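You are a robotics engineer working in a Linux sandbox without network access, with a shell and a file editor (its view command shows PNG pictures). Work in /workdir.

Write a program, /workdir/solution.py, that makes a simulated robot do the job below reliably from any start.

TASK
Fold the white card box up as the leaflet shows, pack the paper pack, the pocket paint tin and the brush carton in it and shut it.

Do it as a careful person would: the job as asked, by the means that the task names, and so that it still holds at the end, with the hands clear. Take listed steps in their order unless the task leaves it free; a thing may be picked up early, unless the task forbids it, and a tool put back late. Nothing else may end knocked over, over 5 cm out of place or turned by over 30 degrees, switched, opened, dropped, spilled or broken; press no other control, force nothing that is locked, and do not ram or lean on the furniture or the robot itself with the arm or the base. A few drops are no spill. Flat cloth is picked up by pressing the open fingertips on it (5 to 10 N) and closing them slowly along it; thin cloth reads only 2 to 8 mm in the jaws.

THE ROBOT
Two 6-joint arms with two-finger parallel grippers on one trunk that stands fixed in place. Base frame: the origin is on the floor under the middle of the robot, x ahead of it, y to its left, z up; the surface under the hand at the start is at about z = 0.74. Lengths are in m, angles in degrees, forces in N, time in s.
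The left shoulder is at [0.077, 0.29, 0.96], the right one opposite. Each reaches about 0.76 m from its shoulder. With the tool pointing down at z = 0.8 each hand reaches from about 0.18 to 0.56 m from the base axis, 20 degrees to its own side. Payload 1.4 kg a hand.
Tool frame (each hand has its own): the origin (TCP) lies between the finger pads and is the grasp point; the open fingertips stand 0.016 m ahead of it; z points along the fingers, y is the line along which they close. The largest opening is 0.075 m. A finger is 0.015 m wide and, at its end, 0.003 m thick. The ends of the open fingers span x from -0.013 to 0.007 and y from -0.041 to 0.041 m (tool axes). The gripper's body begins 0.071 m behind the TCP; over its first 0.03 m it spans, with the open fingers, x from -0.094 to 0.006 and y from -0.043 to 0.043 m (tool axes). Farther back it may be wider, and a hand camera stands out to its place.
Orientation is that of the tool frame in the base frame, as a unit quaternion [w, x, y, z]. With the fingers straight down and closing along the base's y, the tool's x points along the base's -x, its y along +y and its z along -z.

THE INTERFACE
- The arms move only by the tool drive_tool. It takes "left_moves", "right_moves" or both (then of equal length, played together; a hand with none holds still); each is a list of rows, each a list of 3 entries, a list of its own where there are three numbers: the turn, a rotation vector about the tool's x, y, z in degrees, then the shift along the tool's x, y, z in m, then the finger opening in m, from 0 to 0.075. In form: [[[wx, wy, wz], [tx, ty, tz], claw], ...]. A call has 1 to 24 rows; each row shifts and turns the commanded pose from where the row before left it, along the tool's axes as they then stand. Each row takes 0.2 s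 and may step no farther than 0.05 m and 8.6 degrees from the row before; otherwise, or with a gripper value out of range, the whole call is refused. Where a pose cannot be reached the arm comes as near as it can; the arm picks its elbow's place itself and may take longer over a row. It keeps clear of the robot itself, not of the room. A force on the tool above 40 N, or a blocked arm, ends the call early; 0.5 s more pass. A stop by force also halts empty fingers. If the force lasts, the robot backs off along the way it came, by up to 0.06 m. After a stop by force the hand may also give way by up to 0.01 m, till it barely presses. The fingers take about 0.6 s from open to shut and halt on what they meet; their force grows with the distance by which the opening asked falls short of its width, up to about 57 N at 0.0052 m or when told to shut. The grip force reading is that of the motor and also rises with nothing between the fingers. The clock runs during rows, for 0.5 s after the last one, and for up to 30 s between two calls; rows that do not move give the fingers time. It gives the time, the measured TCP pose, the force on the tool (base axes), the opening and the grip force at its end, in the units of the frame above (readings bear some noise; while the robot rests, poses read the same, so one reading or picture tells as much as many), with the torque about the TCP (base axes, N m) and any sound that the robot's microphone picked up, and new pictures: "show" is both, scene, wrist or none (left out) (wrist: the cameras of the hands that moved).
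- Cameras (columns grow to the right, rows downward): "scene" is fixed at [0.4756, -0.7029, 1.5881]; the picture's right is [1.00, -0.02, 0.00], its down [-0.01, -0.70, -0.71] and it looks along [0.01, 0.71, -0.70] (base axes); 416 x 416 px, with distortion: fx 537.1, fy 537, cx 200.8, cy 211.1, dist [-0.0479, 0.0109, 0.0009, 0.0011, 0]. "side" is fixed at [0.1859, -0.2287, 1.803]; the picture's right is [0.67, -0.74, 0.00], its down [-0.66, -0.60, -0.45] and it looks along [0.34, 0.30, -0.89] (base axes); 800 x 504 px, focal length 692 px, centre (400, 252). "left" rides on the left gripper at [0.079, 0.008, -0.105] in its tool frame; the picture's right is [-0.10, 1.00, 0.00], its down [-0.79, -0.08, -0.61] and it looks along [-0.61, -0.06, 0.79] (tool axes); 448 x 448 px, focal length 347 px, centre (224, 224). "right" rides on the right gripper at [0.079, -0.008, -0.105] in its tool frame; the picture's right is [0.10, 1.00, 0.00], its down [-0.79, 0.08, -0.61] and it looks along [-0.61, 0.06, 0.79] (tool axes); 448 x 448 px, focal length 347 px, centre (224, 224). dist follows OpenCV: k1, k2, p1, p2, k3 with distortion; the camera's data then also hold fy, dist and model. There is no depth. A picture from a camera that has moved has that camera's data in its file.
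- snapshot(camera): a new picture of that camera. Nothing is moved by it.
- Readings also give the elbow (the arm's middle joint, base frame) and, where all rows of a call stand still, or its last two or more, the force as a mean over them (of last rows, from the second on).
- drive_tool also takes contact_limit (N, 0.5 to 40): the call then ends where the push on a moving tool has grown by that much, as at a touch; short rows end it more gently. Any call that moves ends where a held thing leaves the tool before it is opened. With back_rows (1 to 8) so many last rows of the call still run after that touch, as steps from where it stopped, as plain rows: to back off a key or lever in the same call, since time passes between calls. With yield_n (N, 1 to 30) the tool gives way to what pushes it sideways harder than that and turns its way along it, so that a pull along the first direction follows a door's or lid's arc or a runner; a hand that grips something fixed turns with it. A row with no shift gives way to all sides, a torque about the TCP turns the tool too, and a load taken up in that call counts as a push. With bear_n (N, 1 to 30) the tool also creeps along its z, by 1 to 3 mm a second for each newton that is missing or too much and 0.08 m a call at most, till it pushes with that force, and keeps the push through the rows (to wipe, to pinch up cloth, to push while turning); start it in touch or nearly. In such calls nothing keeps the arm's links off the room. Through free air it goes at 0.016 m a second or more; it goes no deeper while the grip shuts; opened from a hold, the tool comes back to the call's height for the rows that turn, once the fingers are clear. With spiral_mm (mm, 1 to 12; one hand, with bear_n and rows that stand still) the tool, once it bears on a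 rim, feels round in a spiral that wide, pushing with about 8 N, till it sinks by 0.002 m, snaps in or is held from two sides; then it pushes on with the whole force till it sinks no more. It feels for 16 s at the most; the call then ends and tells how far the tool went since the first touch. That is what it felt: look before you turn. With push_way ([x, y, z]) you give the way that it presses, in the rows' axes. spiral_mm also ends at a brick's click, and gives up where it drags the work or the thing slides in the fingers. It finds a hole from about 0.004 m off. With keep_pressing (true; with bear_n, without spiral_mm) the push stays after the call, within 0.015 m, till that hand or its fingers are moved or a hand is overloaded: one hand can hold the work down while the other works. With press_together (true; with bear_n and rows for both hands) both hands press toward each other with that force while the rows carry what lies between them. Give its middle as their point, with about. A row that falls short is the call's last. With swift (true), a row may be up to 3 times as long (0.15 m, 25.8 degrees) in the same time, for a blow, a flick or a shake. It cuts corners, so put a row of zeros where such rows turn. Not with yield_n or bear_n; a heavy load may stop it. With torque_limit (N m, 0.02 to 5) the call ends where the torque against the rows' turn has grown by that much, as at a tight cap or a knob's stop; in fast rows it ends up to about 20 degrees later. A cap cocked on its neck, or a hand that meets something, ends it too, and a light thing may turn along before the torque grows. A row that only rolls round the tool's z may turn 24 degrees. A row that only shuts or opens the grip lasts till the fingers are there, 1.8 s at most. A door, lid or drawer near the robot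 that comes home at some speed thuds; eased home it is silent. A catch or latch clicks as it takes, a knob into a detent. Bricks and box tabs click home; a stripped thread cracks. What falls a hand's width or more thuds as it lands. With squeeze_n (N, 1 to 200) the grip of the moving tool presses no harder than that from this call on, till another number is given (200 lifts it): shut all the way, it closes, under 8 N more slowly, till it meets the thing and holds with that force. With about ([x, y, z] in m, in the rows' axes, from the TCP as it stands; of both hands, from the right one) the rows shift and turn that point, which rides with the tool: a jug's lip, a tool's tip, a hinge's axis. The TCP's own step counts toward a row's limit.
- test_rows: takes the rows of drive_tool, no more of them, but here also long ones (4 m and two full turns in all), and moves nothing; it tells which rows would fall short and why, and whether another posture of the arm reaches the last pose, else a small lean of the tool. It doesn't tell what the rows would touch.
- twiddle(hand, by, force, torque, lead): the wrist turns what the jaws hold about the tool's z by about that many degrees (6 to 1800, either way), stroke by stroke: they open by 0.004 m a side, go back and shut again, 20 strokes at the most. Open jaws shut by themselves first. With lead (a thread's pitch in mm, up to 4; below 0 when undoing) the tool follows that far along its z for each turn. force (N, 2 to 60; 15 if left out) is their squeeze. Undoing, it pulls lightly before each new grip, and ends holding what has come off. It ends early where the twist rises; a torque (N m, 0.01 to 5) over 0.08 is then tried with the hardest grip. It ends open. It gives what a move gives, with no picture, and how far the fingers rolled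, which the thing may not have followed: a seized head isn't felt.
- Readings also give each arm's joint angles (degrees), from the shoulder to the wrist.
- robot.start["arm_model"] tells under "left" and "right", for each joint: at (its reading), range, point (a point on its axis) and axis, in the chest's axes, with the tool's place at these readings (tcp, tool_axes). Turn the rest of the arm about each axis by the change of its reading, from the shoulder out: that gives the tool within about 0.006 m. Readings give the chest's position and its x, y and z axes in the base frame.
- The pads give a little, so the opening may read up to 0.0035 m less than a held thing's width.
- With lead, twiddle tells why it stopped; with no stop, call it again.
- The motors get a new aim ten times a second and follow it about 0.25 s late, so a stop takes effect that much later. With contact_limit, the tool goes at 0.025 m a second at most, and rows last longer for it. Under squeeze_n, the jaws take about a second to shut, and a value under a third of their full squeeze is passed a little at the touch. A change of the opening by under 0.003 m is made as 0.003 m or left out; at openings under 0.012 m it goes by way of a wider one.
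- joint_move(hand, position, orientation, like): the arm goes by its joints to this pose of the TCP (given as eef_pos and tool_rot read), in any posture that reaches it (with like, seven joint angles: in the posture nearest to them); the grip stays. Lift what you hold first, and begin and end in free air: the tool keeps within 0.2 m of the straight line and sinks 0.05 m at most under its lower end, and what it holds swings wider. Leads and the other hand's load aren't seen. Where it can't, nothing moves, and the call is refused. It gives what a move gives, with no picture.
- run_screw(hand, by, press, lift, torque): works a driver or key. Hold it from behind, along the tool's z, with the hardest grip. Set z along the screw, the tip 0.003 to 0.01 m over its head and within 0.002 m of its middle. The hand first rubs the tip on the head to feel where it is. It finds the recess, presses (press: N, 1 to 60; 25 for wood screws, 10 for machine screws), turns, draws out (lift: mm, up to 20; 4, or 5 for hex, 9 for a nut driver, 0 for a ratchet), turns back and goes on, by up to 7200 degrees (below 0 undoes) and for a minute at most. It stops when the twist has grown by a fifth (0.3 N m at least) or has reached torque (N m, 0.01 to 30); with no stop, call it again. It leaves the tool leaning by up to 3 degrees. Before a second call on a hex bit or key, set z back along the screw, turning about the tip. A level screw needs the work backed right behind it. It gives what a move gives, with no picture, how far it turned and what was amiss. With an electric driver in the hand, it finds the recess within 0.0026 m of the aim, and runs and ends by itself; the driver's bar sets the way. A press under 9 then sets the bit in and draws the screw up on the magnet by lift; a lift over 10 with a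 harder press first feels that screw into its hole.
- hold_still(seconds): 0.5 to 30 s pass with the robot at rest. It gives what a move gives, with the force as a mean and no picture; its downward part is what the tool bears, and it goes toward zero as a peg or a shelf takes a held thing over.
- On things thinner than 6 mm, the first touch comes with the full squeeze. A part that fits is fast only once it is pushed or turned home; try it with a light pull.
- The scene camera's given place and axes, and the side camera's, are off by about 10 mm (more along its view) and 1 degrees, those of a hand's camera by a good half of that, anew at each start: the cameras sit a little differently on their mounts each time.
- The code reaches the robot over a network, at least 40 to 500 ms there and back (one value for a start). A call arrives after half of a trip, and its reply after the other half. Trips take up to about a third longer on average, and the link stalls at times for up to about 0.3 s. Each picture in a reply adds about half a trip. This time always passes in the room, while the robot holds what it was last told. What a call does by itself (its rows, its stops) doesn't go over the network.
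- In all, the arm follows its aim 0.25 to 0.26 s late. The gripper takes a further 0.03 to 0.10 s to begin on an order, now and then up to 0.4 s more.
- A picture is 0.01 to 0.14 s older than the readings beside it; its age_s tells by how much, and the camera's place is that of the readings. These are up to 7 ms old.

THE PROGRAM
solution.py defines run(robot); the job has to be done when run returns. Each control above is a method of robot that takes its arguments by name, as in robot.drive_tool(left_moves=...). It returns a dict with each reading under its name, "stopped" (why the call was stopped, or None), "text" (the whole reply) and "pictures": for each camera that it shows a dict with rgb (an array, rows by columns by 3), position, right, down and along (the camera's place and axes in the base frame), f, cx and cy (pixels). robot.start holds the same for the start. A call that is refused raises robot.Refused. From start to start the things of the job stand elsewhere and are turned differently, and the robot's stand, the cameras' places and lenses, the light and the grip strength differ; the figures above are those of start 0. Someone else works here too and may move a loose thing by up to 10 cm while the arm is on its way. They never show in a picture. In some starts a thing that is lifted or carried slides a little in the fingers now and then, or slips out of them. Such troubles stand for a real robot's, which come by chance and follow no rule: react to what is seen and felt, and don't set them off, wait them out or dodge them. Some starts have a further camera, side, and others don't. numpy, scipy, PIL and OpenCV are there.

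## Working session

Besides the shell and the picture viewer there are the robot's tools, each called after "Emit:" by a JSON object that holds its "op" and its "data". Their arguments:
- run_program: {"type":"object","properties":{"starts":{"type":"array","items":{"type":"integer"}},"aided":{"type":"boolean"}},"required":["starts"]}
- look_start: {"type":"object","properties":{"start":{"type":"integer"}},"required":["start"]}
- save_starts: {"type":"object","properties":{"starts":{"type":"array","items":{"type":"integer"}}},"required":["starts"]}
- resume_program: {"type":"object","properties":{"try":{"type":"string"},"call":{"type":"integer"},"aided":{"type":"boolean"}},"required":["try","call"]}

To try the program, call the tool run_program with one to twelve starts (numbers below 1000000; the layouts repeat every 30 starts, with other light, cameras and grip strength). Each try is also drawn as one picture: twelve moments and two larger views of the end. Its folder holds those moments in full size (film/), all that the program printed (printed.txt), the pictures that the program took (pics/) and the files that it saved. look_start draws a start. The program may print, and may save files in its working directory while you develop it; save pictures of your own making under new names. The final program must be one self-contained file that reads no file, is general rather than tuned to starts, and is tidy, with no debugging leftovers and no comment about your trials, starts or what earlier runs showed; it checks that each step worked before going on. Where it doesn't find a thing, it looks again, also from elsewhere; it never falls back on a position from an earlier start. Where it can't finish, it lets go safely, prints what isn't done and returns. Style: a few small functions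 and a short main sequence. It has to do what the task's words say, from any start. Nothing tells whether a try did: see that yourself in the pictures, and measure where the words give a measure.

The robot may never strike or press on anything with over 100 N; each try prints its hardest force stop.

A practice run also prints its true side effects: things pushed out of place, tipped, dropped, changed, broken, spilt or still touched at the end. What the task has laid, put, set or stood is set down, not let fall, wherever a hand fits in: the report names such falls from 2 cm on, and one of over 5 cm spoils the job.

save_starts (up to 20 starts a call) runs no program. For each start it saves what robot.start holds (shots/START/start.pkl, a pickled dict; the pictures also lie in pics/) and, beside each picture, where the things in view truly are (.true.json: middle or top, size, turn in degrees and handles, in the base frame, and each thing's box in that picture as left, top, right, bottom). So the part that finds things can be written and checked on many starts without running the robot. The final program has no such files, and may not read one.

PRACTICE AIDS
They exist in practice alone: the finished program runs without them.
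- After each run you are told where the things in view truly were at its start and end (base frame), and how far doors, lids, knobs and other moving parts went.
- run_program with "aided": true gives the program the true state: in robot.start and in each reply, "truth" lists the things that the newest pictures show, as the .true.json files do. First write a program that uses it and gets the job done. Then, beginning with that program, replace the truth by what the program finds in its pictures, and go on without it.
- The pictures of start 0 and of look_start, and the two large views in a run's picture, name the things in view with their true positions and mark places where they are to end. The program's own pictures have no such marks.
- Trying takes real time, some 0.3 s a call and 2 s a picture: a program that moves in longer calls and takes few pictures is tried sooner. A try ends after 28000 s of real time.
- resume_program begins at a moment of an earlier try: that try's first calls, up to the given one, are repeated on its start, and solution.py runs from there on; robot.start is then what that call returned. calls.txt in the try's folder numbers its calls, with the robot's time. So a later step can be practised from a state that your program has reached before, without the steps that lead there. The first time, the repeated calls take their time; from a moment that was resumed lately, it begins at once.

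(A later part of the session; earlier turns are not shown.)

```bash
cd /workdir; cat c_job.py c_fold.py
```

```text
from c_see import *

# ---------------------------------------------------------------- moving about and looking

PARK = {"left": (0.20, 0.47, 0.97), "right": (0.20, -0.47, 0.97)}


def azimuth(vector):
    return np.degrees(np.arctan2(vector[1], vector[0]))


class Job(Robot):
    """The robot together with what it knows of the box and the things to pack."""

    def __init__(self, link):
        super().__init__(link)
        self.world = World(self)
        self.fixed = [name for name in ("side", "scene") if name in link.start["pictures"]]
        self.place, self.calibrated = None, []
        self.items = [Item("paper pack", (88, 55, 16), (8, 42, 0.33), (-22, 35, 0)),
                      Item("paint tin", (95, 45, 18), (150, 205, 0.2), (-22, -27, 0)),
                      Item("brush carton", (110, 24, 17), (245, 325, 0.15), (52, 4, -90))]

    @property
    def box(self):
        return self.world.box

    def picture(self, name):
        picture = Picture(name, self.link.snapshot(camera=name)["pictures"][name], self)
        picture.calibrate(self.world.state[World.PARTS[name]])
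        return picture

    def rise(self, arm, height):
        tip, R = arm.goal
        if tip[2] < TABLE + height - 0.003:
            self.move(arm, np.r_[tip[:2], TABLE + height], R)

    def travel(self, arm, tip, R, opening=None, height=0.1):
        """Go to a pose by way of free air."""
        self.rise(arm, height)
        above = np.r_[tip[:2], max(tip[2], TABLE + height)]
        q = arm.posture(above, R)
        if q is None or not self.swing(arm, q, opening):
            raise Failed(f"the {arm.name} hand cannot get there")
        if tip[2] < above[2] - 0.001:
            self.move(arm, tip, R)

    def park(self, arm, height=0.08):
        tip = np.array(PARK[arm.name])
        if np.linalg.norm(arm.goal[0] - tip) > 0.04:
            self.travel(arm, tip, tool(azimuth(tip - arm.points[0])), OPEN, height)

    def stand_clear(self):
        """Let go of everything and take both hands away."""
        for arm in self.arms:
            for move in (lambda: self.follow({arm: [(None, None, min(arm.width + 0.012, OPEN), FREE)] * 4}, squeeze_n=200),
                         lambda: self.rise(arm, 0.04), lambda: self.rise(arm, 0.1), lambda: self.park(arm, 0)):
                with contextlib.suppress(Failed, self.link.Refused):
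                    move()

    def calibrate(self, arm, target):
        """Learn the arm's errors from several views of the blank."""
        if arm.name in self.calibrated:
            return
        ahead, reach = azimuth(target - arm.points[0]), np.clip(np.linalg.norm((target - arm.points[0])[:2]), 0.36, 0.54)
        pictures = []
        for farther, height, roll, lean, aside in ((-0.06, 0.17, 0, 5, 0), (0.0, 0.13, 70, 15, 30),
                                                   (0.02, 0.1, -70, 15, -30), (-0.1, 0.1, 0, 20, 0)):
            tip = arm.points[0] * [1, 1, 0] + yaw(ahead) @ [reach + farther, 0, TABLE + height]
            self.travel(arm, tip, tool(ahead + roll, max(lean, 220 * (reach + farther - 0.41)), ahead + aside), OPEN)
            pictures.append(self.picture(arm.name))
            if not self.world.observe(pictures[-1]):
                self.world.relocate([self.picture(name) for name in self.fixed], ())
                self.world.observe(pictures[-1])
            dev.check(self, pictures[-1:], (), [1])
        self.world.observe_fingertips(pictures)
        self.calibrated.append(arm.name)

    def survey(self, arm, names=()):
        """Find the box again after it was handled, and the angle that some creases have kept."""
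        world = self.world
        names = sorted({*names, *world.doubtful()}, key=NAMES.index)
        pictures = [self.picture(name) for name in ((arm.name, self.fixed[0]) if arm else self.fixed)]
        shares = world.relocate(pictures, names)
        if names:
            for k, name in enumerate(names):
                world.scan(pictures, name, names[k + 1:])
            shares = np.maximum(shares, [world.observe(picture) for picture in pictures])
        dev.check(self, pictures, names, shares)
        if not any(shares):
            raise Failed("the box is not to be seen")

    def pin(self, arm, point, R, push, way):
        """Hold the card down with the shut fingertips, which come in from the side."""
        self.travel(arm, point + 0.05 * UP - way, R, 0.0)
        if not (self.move(arm, point + 0.012 * UP, step=0.02)
                and self.follow({arm: [(point - 0.003 * UP,), (point, R, None, wrench(push))]}, step=0.008)):
            raise Failed(f"the {arm.name} hand cannot hold the box down")

    def unpin(self, arm, way):
        tip = arm.goal[0]
        self.retreat(arm, [(None, None, None, FREE), (tip + 0.015 * UP,), (tip + 0.07 * UP - way,)])
from c_job import *

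# ---------------------------------------------------------------- folding

# Panels that are raised from the table: width, places along the crease (mm) and tilts at which the hand clears the rest.
TILTS = (0, 12, -12, 24, -24, 36)
FLAT = {"left side": (49.7, (30, 50, 0, -30), TILTS), "right side": (49.7, (30, 50, 0, -30), TILTS),
        "left wing": (40.7, (15,), TILTS), "right wing": (40.7, (15,), TILTS),
        "flap": (41.4, (-25,), (0, 12, 24)), "inner": (50.1, (-18,), (13, 24))}


class Crease:
    """A panel whose crease lies on the table, seen in a cut across the crease."""

    def __init__(self, box, name, along=0.0, blade=1, tilt=0.0):
        k = NAMES.index(name)
        self.name, self.hold = name, (along, blade, tilt)
        self.creases = ("top", "inner") if name == "inner" else (name,)
        self.axis = box.hinges[k]
        self.out = cross(UP, self.axis)
        way = box.axes[:, 1] if abs(self.axis @ box.axes[:, 1]) > 0.5 else box.axes[:, 0]
        self.origin = np.mean([box.pivots[NAMES.index(n)] for n in self.creases], axis=0) + along / 1000 * way
        self.width, self.angle = FLAT[name][0], sum(box[n] for n in self.creases)
        self.upright = tool(azimuth(blade * self.axis), tilt, azimuth(blade * self.axis))

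    def point(self, out, up):
        """A point out from the crease and up from the table, in mm."""
        return np.r_[self.origin[:2], TABLE] + (out * self.out + up * UP) / 1000

    def arc(self, angle, radius, behind=0.0):
        """A point on the panel folded to an angle, or behind it."""
        return self.origin + about(self.axis, angle) @ (radius * self.out - behind * UP) / 1000

    def expect(self, bot, angle, spread):
        bot.world.expect(self.name, angle - sum(bot.box[name] for name in self.creases[:-1]), spread)

    def hand(self, lean):
        """Jaws across the crease, turned about it the way that the panel folds."""
        return about(self.axis, lean) @ self.upright

    def straddle(self, inner, outer, depth=0.0):
        """Tip, turn and opening that put the inner fingertip on one point, and the outer pad on another."""
        span = outer - inner
        lean = np.degrees(np.arctan2(span[2], span @ self.out) - np.arcsin(depth / np.linalg.norm(span)))
        opening = np.sqrt(span @ span - depth ** 2)
        return inner + about(self.axis, lean) @ self.out * opening / 2, self.hand(lean), opening


def reach_crease(bot, arm, name):
    """A place along the crease and a turn of the hand at which it can do all its work there."""
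    for most, tilt, along, blade in itertools.product((35, 28, 21), FLAT[name][2], FLAT[name][1], (1, -1)):
        poses = [(5, 20, most), (-15, 25, most), (28, 0, -3), (15, 80, 0), (-45, 80, 0), (10, 15, 18), (-35, 5, 10)]
        crease = Crease(bot.box, name, along, blade, tilt)
        if all(arm.posture(crease.point(out, up), crease.hand(lean)) is not None for out, up, lean in poses):
            return crease
    raise Failed(f"the {name} is out of reach")


def sprung(peak):
    """The angle that a crease keeps after it was bent to a peak."""
    return max(0.68 * (peak - 18), 0.0)


def bear_down(bot, arm, tip, R, push, aside=0.0):
    """Lower the open jaws onto the card and press."""
    low = tip + 0.012 * UP
    bot.follow({arm: [(np.r_[(tip + aside)[:2], arm.goal[0][2]], R, OPEN), (low + aside,)]}, step=0.02)
    bot.follow({arm: [(low - 0.004 * UP,), (tip - 0.001 * UP,), (tip - 0.002 * UP, R, OPEN, push)]}, step=0.006, swing=4)


def lift_off(bot, arm, crease):
    tip = arm.goal[0]
    bot.retreat(arm, [(None, None, OPEN, arm.push / 2), (None, None, OPEN, FREE), (tip + 0.01 * UP,), (tip + 0.015 * UP,),
                      (crease.point(12, 75), crease.hand(0))])


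def prise(bot, arm, crease):
    """Lift a panel by its edge, with the inner fingertip holding the card down."""
    start = crease.angle if crease.angle > 4 else 0
    edge = crease.arc(start, crease.width, 1.4)
    depth = edge[2] - TABLE
    inner = edge + (CARD - depth) * UP - (OPEN - 0.007) * crease.out
    tip, R, _ = crease.straddle(inner, edge + 0.007 * crease.out, depth)
    bear_down(bot, arm, tip, R, wrench(-19 * UP, 0.5 * (inner - tip)))
    tip, R, span = crease.straddle(inner, edge, depth)
    bot.follow({arm: [(tip - 0.002 * UP, R, span - 0.015)] * 3}, squeeze_n=12)
    dev.note = '%.0f/%.0f gf%.0f z%.0f' % (1000 * arm.width, 1000 * span, arm.grip, 1000 * (arm.pose[0][2] - TABLE))
    crease.expect(bot, crease.angle + 3, 6)
    if arm.width > span - 0.011:
        inner = edge + (CARD - depth) * UP - arm.width * crease.out
        steps = []
        for share in np.linspace(1, 6, 6) / 6:
            angle = start + 46 * share
            edge = crease.arc(angle, crease.width, 1.4)
            tip, R, span = crease.straddle(inner, edge, depth)
            raising = about(crease.axis, angle) @ UP * 4 * min((angle - start) / 15, 1)
            steps.append((tip - 0.002 * UP, R, span - 0.015,
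                          wrench(-27 * UP - 4.5 * share * crease.out, inner - tip) + wrench(raising, edge - tip)))
        bot.play({arm: arm.track(steps, 0.05, 16)})
        if arm.grip > 2:
            R = arm.pose[1]
            height = 0.004 + arm.width * abs(R[2, 1]) + depth * abs(R[2, 2])
            crease.expect(bot, max(sprung(np.degrees(np.arcsin(min(1000 * height / crease.width, 1)))), start), 3)
    dev.prised(bot, arm, crease)
    lift_off(bot, arm, crease)


def pinch(bot, arm, crease):
    """Close the jaws on a raised panel while they lift it; gives how far from the crease they hold it, or None."""
    R = crease.hand(0)
    depth = min(crease.arc(crease.angle, crease.width, 1.4)[2] - TABLE - 0.004, 0.03)

    def pose(angle, gap=None):
        slant = np.radians(angle)
        gap = depth / np.tan(slant) + CARD / np.sin(slant) if gap is None else gap
        return crease.arc(angle, crease.width, 1.4) - depth * UP - crease.out * gap / 2, R, max(gap - 0.003, 0)

    tip = pose(crease.angle, OPEN - 0.026)[0]
    bot.follow({arm: [(np.r_[tip[:2], arm.goal[0][2]], R, OPEN), (tip,)]}, step=0.015)
    angles = np.degrees(np.arctan2(1, np.linspace(1 / np.tan(np.radians(crease.angle)), 0, 9)))
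    bot.follow({arm: [pose(angle) for angle in angles]}, step=0.012)
    bot.follow({arm: [(None, None, 0.0)] * 4})
    dev.status(bot, 'pinched %.0f gf%.0f' % (1000 * depth, arm.grip), [arm])
    return crease.width - 1000 * depth if arm.width > 0.001 else None


def farthest(arm, crease, radius):
    """How far the hand can turn a pinched panel."""
    most = 115
    while most < 130 and arm.posture(crease.arc(most + 5, radius), crease.hand(most - 80)) is not None:
        most += 5
    return most


def bend(bot, arm, crease, radius, most):
    """Turn a pinched panel past upright and back."""
    path = [(crease.arc(angle, radius), crease.hand(angle - 90), 0.0) for angle in np.linspace(90, most, 8)]
    bot.follow({arm: [(*pose, np.r_[-2 * UP, 0.3 * crease.axis]) for pose in path[1:]]}, swing=8)
    bot.link.hold_still(seconds=1.5)
    dev.status(bot, 'bent %d' % most, [arm])
    bot.follow({arm: [(*pose, FREE) for pose in path[-2::-1]]}, swing=8)
    crease.expect(bot, sprung(most), 8)


def crush(bot, arm, crease, most):
    """Push a standing panel over with the outer finger, while the inner fingertip holds the card down."""
    radius = 0.6 * crease.width
    depth = (crease.width - radius) / 1000
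    inner = crease.point(-crease.width - 3, 2.8)
    steps = []
    for angle in np.linspace(crease.angle, most, 12):
        contact, beyond = (crease.width, depth) if angle < 122 else (radius, 0.0)
        tip, R, span = crease.straddle(inner, crease.arc(angle, contact, 1.4), beyond)
        outer = 2 * tip - inner
        load = np.interp(angle, [crease.angle, 100, 150], [0, 5, 11]) * (about(crease.axis, angle) @ UP)
        steps.append((tip, R, span - 0.001, wrench(-25 * UP - load, inner - tip) + wrench(load, outer - tip)))
    tip, R, _ = crease.straddle(inner, inner + OPEN * about(crease.axis, 6) @ crease.out)
    bear_down(bot, arm, tip, R, wrench(-19 * UP, inner - tip), 0.016 * crease.out)
    bot.play({arm: arm.track(steps, 0.05, 12)})
    bot.link.hold_still(seconds=1.5)
    dev.status(bot, 'crushed %.0f gf%.0f' % (dev.leaned(bot, arm, crease), arm.grip), [arm])
    bot.play({arm: arm.track([(*step[:3], step[3] * share) for step, share in zip(steps[::-2], (1, 1, 0.8, 0.6, 0.4))], 0.05, 12)})
    crease.expect(bot, sprung(most - 5), 8)
    lift_off(bot, arm, crease)


def let_go(bot, arm):
    tip = arm.goal[0]
    bot.follow({arm: [(tip, None, 0.03, FREE)] * 2 + [(tip, None, OPEN), (np.r_[tip[:2], TABLE + 0.085],)]})


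def find_crease(bot, arm, name):
    """Hover over a panel and measure it."""
    crease = reach_crease(bot, arm, name)
    bot.travel(arm, crease.point(12 if crease.angle < 60 else -45, 80), crease.hand(0), OPEN, 0.08)
    bot.survey(arm, (name,))
    return Crease(bot.box, name, *crease.hold)


def take_panel(bot, arm, name):
    """Raise a panel until the jaws hold it upright; gives its crease and the radius held."""
    for _ in range(8):
        crease = find_crease(bot, arm, name)
        if crease.angle < 23:
            prise(bot, arm, crease)
        elif radius := pinch(bot, arm, crease):
            crease.expect(bot, max(sprung(90), crease.angle), 8)
            return crease, radius
        else:
            crease.expect(bot, crease.angle, 12)
            let_go(bot, arm)
    raise Failed(f"the {name} does not come up")


def fold_panel(bot, arm, name, wanted, peak):
    """Fold a panel so far past upright that it keeps the wanted angle when it springs back."""
    crushed = 0
    for _ in range(12):
        crease = find_crease(bot, arm, name)
        if crease.angle > wanted - 2 * crushed:
            return
        if crease.angle < 23:
            prise(bot, arm, crease)
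        elif crease.angle > 62:
            crush(bot, arm, crease, peak + 3 * crushed)
            crushed += 1
        else:
            if radius := pinch(bot, arm, crease):
                bend(bot, arm, crease, radius, min(peak, farthest(arm, crease, radius)))
            else:
                crease.expect(bot, crease.angle, 12)
            let_go(bot, arm)
    raise Failed(f"the {name} does not stay up")


def carry(bot, arm, place):
    """Slide the box that the hand holds toward another place, as far as the hand can turn."""
    world, (tip, R), centre = bot.world, arm.goal, bot.box.centre
    start = world.state[world.PLACE].copy()
    change = np.r_[place[:2] - start[:2], wrap(place[2] - start[2])]
    path, done = [(tip, R)], np.zeros(3)
    for step in np.linspace(0, change, 3 + int(abs(change[2]) / 8))[1:]:
        pose = centre + np.r_[step[:2], 0] / 1000 + yaw(step[2]) @ (tip - centre), yaw(step[2]) @ R
        if arm.posture(*pose) is None:
            break
        path, done = path + [pose], step
    bot.follow({arm: path}, step=0.012, swing=4)
    dev.status(bot, 'carried', [arm])
    world.reset(world.PLACE, start + done, [6, 6, 2])


def set_box(bot, place, within=(13, 14, 3.5)):
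    """Bring the box to a place (x, y in mm, yaw) by one of its sides, unless it is there."""
    for _ in range(6):
        miss = bot.world.state[World.PLACE] - place
        if np.all(np.abs([*miss[:2], wrap(miss[2])]) < within):
            return
        bot.park(bot.right)
        take_panel(bot, bot.left, "left side")
        if abs(wrap(miss[2])) > 70:                      # crosswise, the blank needs more room in front of the robot
            carry(bot, bot.left, [455, bot.box.centre[1] * 1000, bot.box.yaw])
            carry(bot, bot.left, [455, bot.box.centre[1] * 1000, 50 * np.sign(wrap(miss[2]))])
        if abs(wrap(bot.box.yaw - place[2])) <= 70:      # the side shoves the box when it springs back
            carry(bot, bot.left, np.add(place, [0.45 * (bot.box["left side"] - 85), 0, 0]))
        let_go(bot, bot.left)
        bot.survey(bot.left, ("left side",))
    raise Failed("the box does not stay in place")


def ear_line(box, name, angle):
    """The foot of an ear's crease, and the way that the ear points when it is turned by an angle."""
    across, along = 1 if "right" in name else -1, 1 if "back" in name else -1
    return box.at(86.5 * across, 73.2 * along), yaw(across * along * angle) @ box.axes[:, 1] * along


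def turn_ear(bot, arm, name, most):
    """Pinch an ear and turn it into the box."""
    def pose(angle, height=0.027):
        foot, way = ear_line(bot.box, name, angle)
        return foot + 0.042 * way + height * UP, tool(azimuth(way if "left" in name else -way))

    bot.move(arm, *pose(bot.box[name]), step=0.02)
    bot.move(arm, opening=0.0)
    dev.status(bot, 'ear', [arm])
    if arm.width > 0.001:
        bot.follow({arm: [pose(angle) for angle in np.linspace(bot.box[name], most, 20)] + [()] * 12}, swing=8)
        dev.status(bot, 'turned', bot.arms)
        bot.follow({arm: [pose(angle) for angle in np.linspace(most, sprung(most), 9)]}, swing=8)
        bot.world.expect(name, sprung(most) - 4, 6)
    bot.follow({arm: [(None, None, 0.04)] * 3 + [(arm.goal[0] + 0.05 * UP,)]})


def squeeze_ear(bot, arm, name, most):
    """Squeeze an ear toward its side wall, with the jaws round the outside of their corner."""
    def pose(angle, height=0.022, slack=0.0):
        half = np.radians(90 - angle / 2)
        foot, way = ear_line(bot.box, name, 90 + angle / 2)
        tip = foot + (0.036 * np.cos(half) - 0.005 - slack / 2) * way + 0.6 * slack * bot.box.axes[:, 0] + height * UP
        return tip, tool(azimuth(-way)), 0.072 * np.sin(half) + CARD + slack, wrench(2 * np.sin(half) * way * (slack == 0))

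    start, rest = bot.box[name], sprung(most) - 4
    bot.follow({arm: [pose(start, 0.075, 0.018), pose(start, 0.022, 0.018)]}, step=0.02, swing=8)
    bot.follow({arm: [pose(angle) for angle in np.linspace(start, most, 12)] + [()] * 15}, swing=8)
    dev.status(bot, 'squeezed', bot.arms)
    bot.follow({arm: [pose(angle, 0.022, 0.004) for angle in np.linspace(most, rest, 7)]
                + [pose(rest, 0.022, 0.018), pose(rest, 0.075, 0.018)]}, swing=8)
    bot.world.expect(name, rest, 6)


def fold_ear(bot, name, wanted):
    """Fold an ear in while the right hand holds the card down; on the far side the fingers do not fit behind it."""
    left, right = bot.arms
    far = "right" in name
    for again in range(3):
        foot, way = ear_line(bot.box, name, bot.box[name])
        bot.travel(left, foot + 0.042 * way + 0.075 * UP, tool(azimuth(-way if far else way)), 0.06, 0.075)
        axes, most = bot.box.axes, wanted + 69 + 4 * again
        hold = bot.box.at(-40 if far else 40, -105 if "back" in name else -160, 2.8)
        bot.pin(right, hold, axes @ tool(0, 45, 60), -22 * UP, 0.055 * axes[:, 1])
        bot.survey(left)
        if bot.box[name] < 60 or not far:
            turn_ear(bot, left, name, 130 if far else most)
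        if bot.box[name] > 60 and far:
            squeeze_ear(bot, left, name, most)
        bot.unpin(right, 0.065 * axes[:, 1])
        bot.park(right)
        bot.survey(left, (name,))
        if bot.box[name] > wanted - 4 - 2 * again:
            return
    raise Failed(f"the {name} does not stay folded")


def fold_inner(bot):
    """Crease the inner wall, and set the box in place by it."""
    arm = bot.left
    for _ in range(3):
        crease, radius = take_panel(bot, arm, "inner")
        carry(bot, arm, bot.place)
        crease = Crease(bot.box, "inner", *crease.hold)
        bend(bot, arm, crease, radius, farthest(arm, crease, radius))
        let_go(bot, arm)
        if find_crease(bot, arm, "inner").angle > 58:
            return
    raise Failed("the inner wall does not stay creased")
```

```bash
cd /workdir; cat c_roll.py c_item.py
```

```text
from c_fold import *

# ---------------------------------------------------------------- the rolled front wall


def front_pose(box, x, y, z, lean, opening, *push):
    """The jaws across the front wall, with the outer fingertip at (y, z) and a push (y, z)."""
    R = about(box.axes[:, 0], lean) @ box.axes @ tool(0, 26, 0)
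    return box.at(x, *([y, z] + opening / 2 * sideways(lean))), R, opening / 1000, wrench(box.axes @ [0, *push])


def raising(box):
    """The outer finger gets under the front wall and swings it up."""
    start, keys = max(box["front"], 0), []
    for angle in np.linspace(start, 83, 10):
        along, normal = sideways(180 - angle), sideways(90 - angle)
        y, z = [-70.5, -5.6] + np.interp(angle, [0, 45], [57, 51]) * along - 1.4 * normal
        force = np.interp(angle - start, [0, 15], [0, 4]) * normal - 2 * along * (angle < 50)
        keys.append([np.interp(angle, [35, 83], [-8, -35]), min(y, -83), z, 46, 75, *force])
    x, y, z = keys[0][:3]
    return [front_pose(box, *key) for key in [[x, y - 26, z + 12, 46, 75, 0, 0], [x, y - 22, z - 2, 46, 75, 0, 0]] + keys]


def rolling(box):
    """The outer fingertip keeps the front wall upright, and the inner one takes the inner wall over and down."""
    keys = [[-82, 42, 46, 60, 3, 0], [-82, 41, 40, 43, 2, -3], [-83, 38, 30, 42, 0, -6], [-86, 33, 20, 41, -2, -9],
            [-85, 28, 12, 35, -2, -9], [-83, 23, 6, 27, -1, -7], [-81, 19, 3, 17, 1, -4]]
    return [front_pose(box, -35, *key) for key in keys]


def lift_front(bot):
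    """Draw the front wall up by the inner wall, so that it stays clear of the table."""
    arm = bot.right

    def pose(front, opening, above=0, lift=0):
        y, z = [-76.5, 1.4] + 55 * sideways(180 - front) + [0, 27 + above]
        return front_pose(bot.box, -8, y - opening / 2, z, 0, opening, 0, lift)

    bot.travel(arm, *front_pose(bot.box, -8, -178, 85, 0, 75, 0, 0)[:3], 0.085)
    bot.survey(arm)
    bot.follow({arm: [front_pose(bot.box, -8, -178, z, 0, 75, 0, 0) for z in (85, 28)]}, step=0.015)
    bot.follow({arm: [pose(0, 30)] * 2 + [pose(0, 0)] * 3})
    dev.status(bot, 'pinched', [arm])
    if arm.width < 0.001:
        raise Failed("the inner wall was missed")
    bot.follow({arm: [pose(15, 0, 0, 3), pose(30, 0, 0, 5), pose(45, 0, 0, 6)] + [()] * 5}, step=0.008)
    dev.status(bot, 'lifted', [arm])
    bot.follow({arm: [pose(32, 0), pose(22, 0)] + [pose(22, 40)] * 3}, step=0.008)
    bot.world.expect("front", 21, 4)
    dev.status(bot, 'lowered', [arm])


def roll_front(bot):
    """Swing the front wall up over the ears and take the inner wall down inside, ending with the jaws on both."""
    left, right = bot.arms
    axes, bot.clicks = bot.box.axes, 0
    bot.pin(left, bot.box.at(20, 25, 2.8), axes @ tool(0, 25, -70), axes @ [0, -2, -22], axes @ [0.004, -0.012, 0])
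    if bot.box["front"] < 17:
        lift_front(bot)
    else:
        bot.travel(right, *raising(bot.box)[0][:3], 0.125)
    path = raising(bot.box)
    bot.guide(right, path[:2], (2, 4))
    dev.status(bot, 'behind', [right])
    bot.world.expect("front", 40, 15)
    if not bot.follow({right: path[2:]}, step=0.007, swing=2):
        raise Failed("the front wall does not come up")
    dev.status(bot, 'raised', [right, left])
    bot.guide(right, rolling(bot.box), (3, 10))
    bot.follow({right: [front_pose(bot.box, -35, -74, 18, 2, 0, 0, -3)] * 3}, step=0.01)
    dev.status(bot, 'clamped', [right, left])
    if not 0.005 < right.width < 0.02 or right.pose[0][2] > TABLE + 0.045:
        raise Failed("the inner wall did not roll in")
    bot.world.expect("top", 40, 8)
    bot.world.expect("inner", 75, 12)


def seat_front(bot):
    """Press the rolled wall down with the fingers' slanted edge, while the other hand keeps its tabs over their slots."""
    (left, right), box = bot.arms, bot.box
    R = box.axes @ tool(90, 42, -95)
    bot.follow({left: [(None, None, None, FREE), (box.at(20, 25, 20),), (box.at(35, 35, 95),), (box.at(48, 0, 105), R)]}, step=0.02)
    for beyond in (12, 17, 7):
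        y = box.local(right.pose[0])[1] - beyond
        bot.move(left, box.at(48, y, 85), step=0.02)
        bot.move(right, None, None, 0.013, FREE)
        bot.follow({left: [(box.at(48, y, 70),), (box.at(48, y, 53), R, None, wrench(-8 * UP))]}, step=0.006)
        bot.move(left, push=wrench(-28 * UP), swing=2)
        dev.status(bot, 'pressed', bot.arms)
        for opening in (0.0, 0.013, 0.0, 0.018):
            if bot.clicks < 2:
                bot.follow({right: [(None, None, opening)] * 4})
                dev.status(bot, 'wiggle gf%.0f' % right.grip, [left, right]); dev.roll_state(bot)
        bot.retreat(left, [(None, None, None, FREE), (box.at(48, y, 85),)])
        if bot.clicks >= 2:
            break
    else:
        raise Failed("the front wall's tabs did not click home")
    for name in ("left side", "right side", "left front ear", "right front ear", "front", "top", "inner"):
        bot.world.expect(name, {"top": 84, "inner": 95}.get(name, 89.5), 1)
    bot.stand_clear()
from c_roll import *

# ---------------------------------------------------------------- the things to pack

GRASP, HOVER = 0.003, 0.078              # heights of the fingertips when they take a thing, and when they look at it
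LOOKOUTS = [("right", (0.42, -0.14), 15), ("right", (0.31, -0.2), 0), ("right", (0.58, -0.14), 35), ("right", (0.48, -0.32), 20),
            ("left", (0.42, 0.17), 10), ("left", (0.46, 0.06), 20)]


def above(point, height):
    return np.r_[point[:2], TABLE + height]


def before(item, R):
    """Where the fingertips hover to point at an item."""
    return above(item.centre - HOVER * R[:, 2], HOVER)


def grasp(arm, item, leans):
    """Turn and lean at which a hand reaches an item with its jaws across it, or None."""
    ahead = azimuth(item.centre - arm.points[0])
    blade = ahead + wrap(2 * (item.yaw - ahead)) / 2
    for lean in (-12,) if item.centre[0] < 0.29 else leans:
        R = tool(blade, lean, blade)
        if all(arm.posture(tip, R) is not None for tip in (above(item.centre, 0), before(item, R))):
            return R, lean
    return None


def towing(arm, item):
    """A point on the near end of a far item's top, and a turn at which the leaning hand reaches it."""
    along = yaw(item.yaw)[:, 0]
    point = above(item.centre - along * np.clip(0.1 * along @ (item.centre - arm.points[0]), -0.025, 0.025), item.size[2])
    ahead = azimuth(point - arm.points[0])
    for lean in range(20, 70, 8):
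        R = tool(ahead - 90, lean, ahead)
        if arm.posture(point + 0.01 * R[:, 2], R) is not None:
            return point, R
    raise Failed(f"the {item.name} is out of reach")


def sightings(bot, item):
    """Look for an item from ever more places, pausing whenever there is a place to try."""
    if item.centre is not None:
        yield
    bot.stand_clear()
    for name in bot.fixed:
        if item.find(bot.picture(name)):
            yield
    for name, point, lean in LOOKOUTS:
        arm, other = bot.arms if name == "left" else bot.arms[::-1]
        ahead = azimuth(point - arm.points[0][:2])
        bot.park(other)
        bot.travel(arm, above(point, 0.17), tool(ahead, lean, ahead), OPEN, HOVER)
        if item.find(bot.picture(name)):
            yield


def hover(bot, item, arms):
    """Bring the first hand that reaches an item over it; gives the hand and its grasp, or None for towing."""
    holds = [(arm, grasp(arm, item, (0, 15, 30) if arm is bot.right else (0,))) for arm in arms]
    arm, hold = next((pair for pair in holds if pair[1]), holds[-1])
    bot.park(bot.left if arm is bot.right else bot.right)
    if hold:
        bot.travel(arm, before(item, hold[0]), hold[0], OPEN, HOVER)
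    else:
        point, R = towing(arm, item)
        bot.travel(arm, point - 0.09 * R[:, 2], R, OPEN, HOVER)
    return arm, hold


def find_item(bot, item, arms):
    """Hover right over an item, seeing it clearly; gives the hand and its grasp."""
    for _ in sightings(bot, item):
        with contextlib.suppress(Failed):
            for _ in range(4):
                (arm, hold), centre, angle = hover(bot, item, arms), item.centre, item.yaw
                clear = item.find(bot.picture(arm.name), centre - 0.19, centre + 0.19)
                dev.item(bot, item, clear)
                turned = wrap(2 * (item.yaw - angle)) / 2
                if np.linalg.norm(item.centre - centre) < 0.009 and abs(turned) < 5:
                    if clear > 1.15:
                        return arm, hold and (yaw(turned) @ hold[0], hold[1])
                    break
    item.centre = None
    raise Failed(f"the {item.name} is not to be seen")


def room(bot, item, points):
    """How far some points are from the box and from the other items."""
    others = [other.outline() for other in bot.items if other is not item and other.centre is not None]
    taken = np.concatenate([bot.box.surface()[::3], *others])
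    return np.linalg.norm(np.array(points)[:, None, :2] - taken[:, :2], axis=2).min()


def tow(bot, arm, item):
    """Draw an item nearer with the shut fingertips on its top."""
    point, R = towing(arm, item)
    out = (item.centre - arm.points[0]) * [1, 1, 0]
    length = np.clip(np.linalg.norm(out) - 0.46, 0.05, 0.2)
    ways = [length * yaw(angle)[:, 0] for angle in (180, 165, 195, 150, 210, 135, 225, 245, 265)]
    ways = [way for way in ways if (item.centre + way)[0] > 0.38 and np.linalg.norm(out + way) < np.linalg.norm(out) - 0.3 * length]
    way = max(ways or [-length * unit(out)],
              key=lambda way: min(room(bot, item, np.linspace(item.centre + 0.4 * way, item.centre + way, 6)), 0.06))
    bot.follow({arm: [(point - 0.09 * R[:, 2], R, 0.0)] * 3 + [(point - 0.015 * R[:, 2],)]}, step=0.02)
    bot.follow({arm: [(point,), (point, R, None, wrench(-6 * UP))]}, step=0.006)
    dev.status(bot, 'on item', [arm])
    if arm.pose[0][2] > TABLE + 0.007:
        bot.move(arm, point + way, push=wrench(2 * unit(way) - 6 * UP), step=0.012)
    dev.status(bot, 'towed', [arm])
    item.centre = item.centre + (arm.pose[0] - point) * [1, 1, 0]
    bot.retreat(arm, [(None, None, None, FREE), (above(arm.goal[0], 0.035),), (above(arm.goal[0] - 0.04 * R[:, 2], HOVER),)])


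def pick(bot, arm, item, R):
    """Take an item gently across its width; False if the jaws do not hold it."""
    opening = min(item.size[1] + 0.022, OPEN)
    bot.follow({arm: [(before(item, R), R, opening), (above(item.centre, GRASP),)]}, step=0.015)
    if arm.pose[0][2] < TABLE + 0.012:
        bot.follow({arm: [(None, None, 0.0)] * 7}, squeeze_n=10)
    dev.status(bot, 'picked gf%.0f' % arm.grip, [arm])
    if -0.011 < arm.width - item.size[1] < 0.004:
        return True
    bot.retreat(arm, [(None, None, opening)] * 4 + [(before(item, R),)])
    return False


def set_down(bot, arm, item, tip, R):
    """Carry the held item low over the table, set it down and let go."""
    height = max(arm.goal[0][2] - TABLE, 0.036)
    if bot.follow({arm: [(above(arm.goal[0], height),), (above(tip, height), R)]}, step=0.02, holding=True):
        bot.move(arm, tip, step=0.01, holding=True)
    dev.status(bot, 'set down', [arm])
    release(bot, arm, item)


def release(bot, arm, item):
    tip, R = arm.pose
    item.centre, item.yaw = above(tip, item.size[2] / 2), azimuth(R[:, 0])
    bot.follow({arm: [(None, None, item.size[1] + 0.007)] * 5})
    bot.retreat(arm, [(above(arm.goal[0], 0.025),)] * int(tip[2] < TABLE + 0.02) + [(before(item, R),)])


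def stow(bot, arm, item):
    """Set the held item into its place in the box, or back where it was if the box is not there."""
    def slot(height):
        return bot.box.at(*item.slot[:2], 1000 * height), bot.box.axes @ tool(item.slot[2])

    start = arm.goal
    try:
        if not bot.follow({arm: [(above(start[0], HOVER),), slot(HOVER)]}, step=0.02, holding=True):
            return release(bot, arm, item)
        bot.survey(arm)
        (tip, R), slid = arm.pose, 0.0
        if item.find(bot.picture(arm.name), tip - 0.11, tip + 0.11, tip[2] - GRASP):
            slid = (item.centre - tip) @ R[:, 0]
        dev.status(bot, 'slid %.0f score %.2f' % (1000 * slid, item.score), [arm])
        tip, R = slot(GRASP + CARD - 0.001)
        set_down(bot, arm, item, tip - slid * R[:, 0], R)
    except Failed:
        set_down(bot, arm, item, *start)
        raise


def shift(bot, item, arms, spots, done):
    """Move an item until it is where it is wanted: the right hand to a free spot, the left hand into the box."""
    for _ in range(10):
        arm, hold = find_item(bot, item, arms)
        if done():
            return
        if not hold:
            tow(bot, arm, item)
        elif not pick(bot, arm, item, hold[0]):
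            continue
        elif arm is bot.left:
            stow(bot, arm, item)
        else:
            spot = max(spots, key=lambda spot: min(room(bot, item, [spot]), 0.075))
            set_down(bot, arm, item, above(spot, GRASP - 0.001), tool(spot[2], hold[1], spot[2]))
    raise Failed(f"the {item.name} does not get to its place")


def make_room(bot):
    """Take the items off the part of the table where the box is to be folded."""
    def clear(item):
        return item.outline()[:, 1].max() < bot.place[1] / 1000 - 0.225 or item.outline()[:, 0].min() > 0.59

    spots = [(x, y, 0) for y in (-0.1, -0.14, -0.18, -0.22, -0.3) for x in (0.5, 0.45, 0.4)]
    for item in bot.items:
        if item.centre is None:
            next(sightings(bot, item), None)
    for item in sorted(bot.items, key=lambda item: 0 if item.centre is None else item.centre[0]):
        if item.centre is None or not clear(item):
            shift(bot, item, [bot.right], spots, lambda: clear(item))
    bot.park(bot.right)


def pack(bot, item):
    """Bring an item in front of the box with the right hand, and into it with the left."""
    def inside():
        corners = np.array([bot.box.local(corner) for corner in item.outline()])
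        return np.all(np.abs(corners[:, :2] - [0, 5]) < [81, 71])

    shift(bot, item, bot.arms, [(0.4, 0.02, 0), (0.39, -0.01, 0), (0.44, 0.03, 0)], inside)
```

```bash
cd /workdir; cat c_lid.py c_main.py; cat sm.py; cat x_pic.py x_tips.py t_c.py
```

```text
from c_item import *

# ---------------------------------------------------------------- the lid


def lid_point(angle, along, inward=0.0):
    """Place (y, z) of a point along the lid and inward of it, when the lid has swung up by an angle."""
    back = min(0.87 * angle, 90)
    return [76.5, 1.4] + 50 * sideways(back) + along * sideways(angle) + inward * sideways(angle + 90)


def lid_pose(box, angle, along, lean, opening, ahead=0, down=0, finger=1):
    """The rear fingertip (or the front one, -1) on the outside of the lid, pushing ahead and down."""
    middle = lid_point(angle, along, -2) + finger * opening / 2 * sideways(180 - lean)
    return (box.at(20, *middle), about(box.axes[:, 0], -lean) @ box.axes @ tool(0, 15, 0), opening / 1000,
            wrench(box.axes @ [0, -ahead, -down]))


def corner_pose(box, angle, flap, *push):
    """One fingertip on the lid and the other on its flap, which they fold to an angle."""
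    span = 28 * sideways(angle) + 24 * sideways(angle + flap) + 2 * sideways(angle + 90) - 1.4 * sideways(angle + flap + 90)
    return lid_pose(box, angle, 115, wrap(180 - azimuth(span)), np.linalg.norm(span), *push)


def notch_pose(box, angle, gap=0, ahead=0, down=3):
    """One fingertip behind the back wall, pushing ahead, and the other pressing down on the lid."""
    rear, front = np.array([78 + gap, 40]), lid_point(angle, 52, -2)
    lever = box.axes @ [0, *(front - rear)] / 2000
    return (box.at(20, *(front + rear) / 2), about(box.axes[:, 0], azimuth(rear - front)) @ box.axes @ tool(0, 15, 0),
            2 * np.linalg.norm(lever),
            wrench(-ahead * box.axes[:, 1], -lever) + wrench(box.axes @ [0, *down * sideways(angle + 90)], lever))


def tuck_pose(box, angle, flap, off=0):
    """The shut fingertips on the outside of the flap, pushing it in."""
    inward = sideways(angle + flap + 90)
    y, z = lid_point(angle, 143) + 27 * sideways(angle + flap) - (2 + off) * inward
    return front_pose(box, 10, y, z, 50, 0, *0.1 * (flap - 55) * (off == 0) * inward)


def clamp_pose(box, y, z, lean, opening, down=0):
    """The jaws across the left end of the front wall, where the wrist is out of the lid's way."""
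    return box.at(-58, y, z), about(box.axes[:, 0], lean) @ box.axes @ tool(0, 32, 0), opening / 1000, wrench(-down * UP)


def clamp(bot):
    """Hold the box by its front wall with the right hand."""
    arm = bot.right
    bot.park(bot.left)
    bot.travel(arm, *clamp_pose(bot.box, -73, 80, 0, 75)[:3], 0.08)
    bot.survey(arm)
    bot.follow({arm: [clamp_pose(bot.box, -75, z, 0, 30) for z in (80, 80, 26)]}, step=0.012)
    bot.follow({arm: [clamp_pose(bot.box, -73, 26, 0, 0, down) for down in (0, 0, 0, 8)]})
    dev.status(bot, 'clamp', [arm])
    if not 0.005 < arm.width < 0.016:
        raise Failed("the front wall was missed")


def unclamp(bot):
    keys = [(-73, 26, 0, 22)] * 3 + [(-77, 65, 15, 22), (-150, 75, 35, 22), (-200, 100, 45, 0)]
    bot.follow({bot.right: [clamp_pose(bot.box, *key) for key in keys]}, step=0.01)


def fold_lid(bot):
    """Fold the wings square, and the flap only so far that its spring will hold the lid shut."""
    arm = bot.left
    clamp(bot)
    for name in ("left wing", "right wing"):
        fold_panel(bot, arm, name, 87, 155)
    for _ in range(3):
        if find_crease(bot, arm, "flap").angle > 52:
            unclamp(bot)
            return bot.survey(arm)
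        bend(bot, arm, *take_panel(bot, arm, "flap"), 108)
        let_go(bot, arm)
    raise Failed("the flap does not stay folded")


def lift_lid(bot):
    """Draw the lid up by a wing, so that it stays clear of the table."""
    arm = bot.left

    def pose(angle, opening, higher=0):
        R = about(bot.box.axes[:, 0], angle - 10) @ bot.box.axes @ tool(-90)
        return bot.box.at(82.1, *lid_point(angle, 105, 20 + higher)), R, opening

    bot.travel(arm, *pose(0, 0.05, 60), 0.08)
    bot.survey(arm)
    bot.follow({arm: [pose(0, 0.04, 60), pose(0, 0.04)] + [pose(0, 0.0)] * 4}, step=0.015)
    dev.status(bot, 'pinched', [arm])
    if arm.width < 0.001:
        raise Failed("the wing was missed")
    bot.follow({arm: [pose(angle, 0.0) for angle in np.linspace(0, 55, 12)] + [()] * 5}, step=0.015)
    dev.status(bot, 'lifted', [arm])
    bot.follow({arm: [pose(angle, 0.0) for angle in np.linspace(55, 17, 8)] + [pose(17, 0.04)] * 3 + [pose(17, 0.04, 50)]},
               step=0.015)
    bot.world.expect("back", 15, 4)


def raise_lid(bot):
    """Swing the lid up from behind, until the left hand holds the box down by it and the right one can leave."""
    left = bot.left
    clamp(bot)
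    if bot.box["back"] + bot.box["lid"] < 9:
        lift_lid(bot)
    box = bot.box
    bot.travel(left, *lid_pose(box, 8, 205, 25, 75)[:3], 0.125)
    keys = [(7, 190, 32, 75), (7, 160, 42, 75), (10, 128, 45, 75), (28, 124, 45, 75), (45, 120, 45, 75), (68, 117, 45, 75, 1),
            (90, 115, 45, 75, 1.5), (102, 115, 45, 75, 1.5)]
    bot.follow({left: [lid_pose(box, *key) for key in keys]}, step=0.012)
    bot.follow({left: [corner_pose(box, 102, 56, 1.5, 0), corner_pose(box, 102, 76, 0, 3.5)]}, step=0.008)
    dev.status(bot, 'corner', [left]); dev.lid_state(bot)
    unclamp(bot)


def lid_angle(box, picture):
    """How far the lid has swung, from where the bright flap ends against the dark inside."""
    angles = np.arange(137, 164, 0.5)
    edges = [[box.at(x, *lid_point(angle, 143) + 41.4 * sideways(angle + 60)) for x in range(-30, 30, 5)] for angle in angles]
    light = lookup(picture.white[..., None], picture.project(np.array(edges))).mean((1, 2))
    drops = light[:-2] - light[2:]
    dev.say('lid', angles[1 + drops.argmax()], drops.max())
    if drops.max() < 0.3:
        raise Failed("the flap is not to be seen")
    return angles[1 + drops.argmax()]


def tip_lid(bot):
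    """Bring the lid over, and move the left hand's fingers to either side of its hinge."""
    box = bot.box
    keys = [(135, 115, 22, 50, 0, 2), (145, 110, 42, 75, 0, 2), (145, 55, 42, 75, 0, 2.5), (142, 125, 32, 75, 0, 2.5, -1),
            (142, 58, 32, 75, 0, 2.5, -1)]
    bot.follow({bot.left: [corner_pose(box, 115, 76, 0, 3), corner_pose(box, 125, 76, 0, 2.5)]
                + [lid_pose(box, *key) for key in keys]}, step=0.008)


def tuck(bot):
    """Lower the lid with the left hand, which also backs the box, while the right one steers the flap in."""
    (left, right), box = bot.arms, bot.box
    bot.follow({left: [notch_pose(box, 150, 16), notch_pose(box, 150)]}, step=0.008)
    bot.follow({right: [front_pose(box, 10, -120, 120, 50, 0, 0, 0)]}, step=0.015)
    dev.status(bot, 'notch', bot.arms); dev.lid_state(bot); dev.save(bot)
    angle = lid_angle(box, bot.picture("right"))
    bot.follow({right: [tuck_pose(box, angle, 60, off) for off in (25, 10)]}, step=0.015)
    for angle, flap in ((angle + 1, 68), (max(angle, 155), 85), (158, 98), (160, 103)):
        backing = notch_pose(box, angle, 0, 0.04 * (flap - 55))[3]
        bot.follow({right: [tuck_pose(box, angle, flap)], left: [(None, None, None, backing)]}, step=0.006, swing=3)
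        dev.status(bot, 'push', bot.arms)
    bot.follow({left: [notch_pose(box, angle, 0, 2, down) for angle, down in ((160, 5), (163, 6), (166, 7), (170, 9), (175, 11))],
                right: [tuck_pose(box, 162, 103)]}, step=0.006, swing=2)
    dev.status(bot, 'down', bot.arms); dev.lid_state(bot)
    bot.follow({right: [front_pose(box, 10, y, z, 50, 0, 0, 0) for y, z in ((-72, 70), (-120, 100))]}, step=0.008, swing=3)
    bot.follow({left: [notch_pose(box, 180, 2, 0, 14)] * 3}, step=0.006, swing=3)
    dev.status(bot, 'pressed', bot.arms)
    bot.follow({left: [notch_pose(box, 180, 8, 0, 0), notch_pose(box, 165, 16, 0, 0)]}, step=0.008)


def is_shut(bot):
    for name, angle in (("back", 90), ("flap", 89), ("left back ear", 90), ("right back ear", 90)):
        bot.world.expect(name, angle, 1.5)
    bot.world.expect("lid", 84, 10)
    bot.survey(bot.right, ("lid",))
    dev.lid_state(bot)
    return bot.box["lid"] > 84


def shut(bot):
    raise_lid(bot)
    tip_lid(bot)
    for _ in range(3):
        tuck(bot)
        if is_shut(bot):
            break
    bot.follow({bot.left: [(bot.box.at(20, 110, 100),), (bot.box.at(20, 160, 120),)]}, step=0.01)
    bot.park(bot.left)
    if not is_shut(bot):
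        raise Failed("the lid does not stay shut")
    bot.park(bot.right)
from c_lid import *

# ---------------------------------------------------------------- the job


def begin(bot):
    """Find the blank, and choose where on the table to work on it."""
    bot.stand_clear()
    pictures = [bot.picture(name) for name in bot.fixed]
    if not bot.world.find_blank(pictures):
        raise Failed("the blank is not to be seen")
    bot.calibrate(bot.left, bot.box.at(0, 30))
    for picture in pictures:
        picture.calibrate(bot.world.state[World.PARTS[picture.name]])
    bot.place = np.array([np.clip(1000 * table_edge(pictures) + 82, 408, 422), 197, -1])
    dev.say('edge', table_edge(pictures), bot.place)


def clear_table(bot):
    set_box(bot, [bot.place[0], np.clip(1000 * bot.box.centre[1] + 30, bot.place[1], 290), 0], (20, 40, 6))
    bot.park(bot.left)
    bot.calibrate(bot.right, bot.box.at(0, -130))
    make_room(bot)


def fold_front(bot):
    roll_front(bot)
    seat_front(bot)


def attempt(bot, step, *arguments):
    """Do a step, starting it afresh if it fails; False if it cannot be done."""
    for again in range(3):
        if again and dev.ONCE: break
        try:
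            if again and bot.place is not None:
                bot.survey(None)
            if step not in (begin, clear_table):
                set_box(bot, bot.place)
            step(bot, *arguments)
            return True
        except (Failed, bot.link.Refused) as trouble:
            print("Trouble:", trouble)
            bot.stand_clear()
    return False


def run(robot):
    robot = dev.Link(robot)
    bot = Job(robot)
    steps = [("find the blank", begin), ("make room for folding", clear_table),
             *[(f"fold the {name}", fold_panel, bot.left, name, 78, 145) for name in ("right side", "left side")],
             *[(f"fold the {name} ear", fold_ear, f"{name} ear", angle)
               for name, angle in (("left back", 92), ("right back", 92), ("right front", 86), ("left front", 86))],
             ("crease the inner wall", fold_inner), ("roll in the front wall", fold_front), ("fold the wings and flap", fold_lid),
             *[(f"pack the {item.name}", pack, item) for item in bot.items], ("shut the box", shut)]
    steps = dev.resume(bot, steps)
    for done, (_, *step) in enumerate(steps):
        dev.stage(bot, _)
        if not attempt(bot, *step):
            print("Not done:", ", ".join(name for name, *_ in steps[done:]))
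            return
    print("The box is folded, packed and shut.")
import sys,re,glob
for d in sorted(glob.glob('runs/%s_*'%sys.argv[1])):
    print('##',d[5:]);L=open(d+'/log.txt').read().split('\n');cur=None;cnt={};last=''
    def flush():
        if cur: print(cur,' '.join('%s×%d'%x if x[1]>1 else x[0] for x in cnt.items()),'>',last)
    for l in L:
        if l.startswith('=='):
            flush();m=re.match(r'== (.*) t=(\d+) real=(\d+) saved at (\d+)',l);cur='@%s %s:'%(m[4],re.sub(r'^\w+ (in )?the ','',m[1]));cnt={};last=''
        elif re.search(r'Trouble|Not done|STOP(?!.*left the tool)|  ! |NOT FOUND|Traceback|Error|at limit.* 0\.00[3-9]|The box is',l): print('    ',l.strip()[:150])
        else:
            m=re.match(r'\s*\d* ?(prise|pinched|carried|bent|crushed|turned|squeezed|wiggle|pressed|towed|picked|set down)',l)
            if m: cnt[m[1]]=cnt.get(m[1],0)+1
            if ' see ' in l or ' found ' in l: last=l.split(' ',2)[2]
    flush()
    t=open(d+'/printed.txt').read().strip()
    if t: print(t[-700:])
import json,glob
from x_tips import *
def picture(bot,run,name):
    d=json.load(open(f'runs/{run}/pics/{name}.json'));d['rgb']=cv2.imread(f'runs/{run}/pics/{name}.png')[...,::-1].copy();cam=name.split('_')[1]
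    if cam in('left','right'):
        arm=getattr(bot,cam);arm.read(bot.link.start);A,p=Picture(cam,bot.link.start['pictures'][cam],bot).given
        R=squared([d['right'],d['down'],d['along']]).T@A;tip=np.array(d['position'])-R@p
        e=arm.error;arm.error=0*e;arm.q=arm.posture(tip,R);arm.error=e
    P=Picture(cam,d,bot);P.calibrate(bot.world.state[World.PARTS[cam]]);P.limbs=P.limbs[:1];return P
"""usage: x_tips.py run state_run:n first last arm"""
import sys,pickle
from c_main import *
def load(run):
    out=[]
    with open(f'runs/{run}/joints.pkl','rb') as f:
        try:
            while True: out.append(pickle.load(f))
        except EOFError: return out
def setup(run,see):
    class L: start=pickle.load(open('shots/%d/start.pkl'%(int(run.split('start')[1])%30),'rb'))
    bot=Job(L());bot.world.publish(pickle.load(open(f'runs/{run}/see_{see:03d}.pkl','rb'))[1]);return bot
if __name__=='__main__':
    run,see,a,b,k=sys.argv[1],*map(int,sys.argv[2:]);bot=setup(run,see);arm=bot.arms[k]
    i=lambda v:','.join('%.0f'%x for x in v)
    for n,A in load(run):
        if a<=n<=b:
            aim,sent,q,h,push,w,g,F=A[k];p,R=arm.true_pose(q);z=bot.box.axes.T@R[:,2]
            print(n,'tips',i(bot.box.local(p-R[:,1]*w/2)),' ',i(bot.box.local(p+R[:,1]*w/2)),'lean %.0f'%np.degrees(np.arctan2(z[1],-z[2])),'goal',i(bot.box.local(arm.true_pose(aim)[0])),'q-aim',np.round(q-aim,1),'F',i(F),'gf',g)
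from x_pic import *
bot=setup('095_start10',520)
f=sorted(glob.glob('runs/096_start10/pics/*_right.png'))[-7]
for n,A in load('096_start10'):
    if n>=555: print(n,np.round(A[1][0]),np.round(A[1][2]))
P=picture(bot,'096_start10',f.split('/')[-1][:-4]);it=bot.items[2];c=np.array([.56,-.11,.748])
print(f,it.find(P,c-.19,c+.19),it.score)
g,view,seen=P.from_above(c-.19,c+.19,.756,.002);im=(np.exp(view)-12).clip(0,255).astype(np.uint8)[...,::-1].copy();im[~seen]//=3
from mont import mont
mont([P.rgb[...,::-1]//(1+P.hidden[...,None]).astype(np.uint8),cv2.resize(im,(448,448))],'v/a.png',2,0.7)
```

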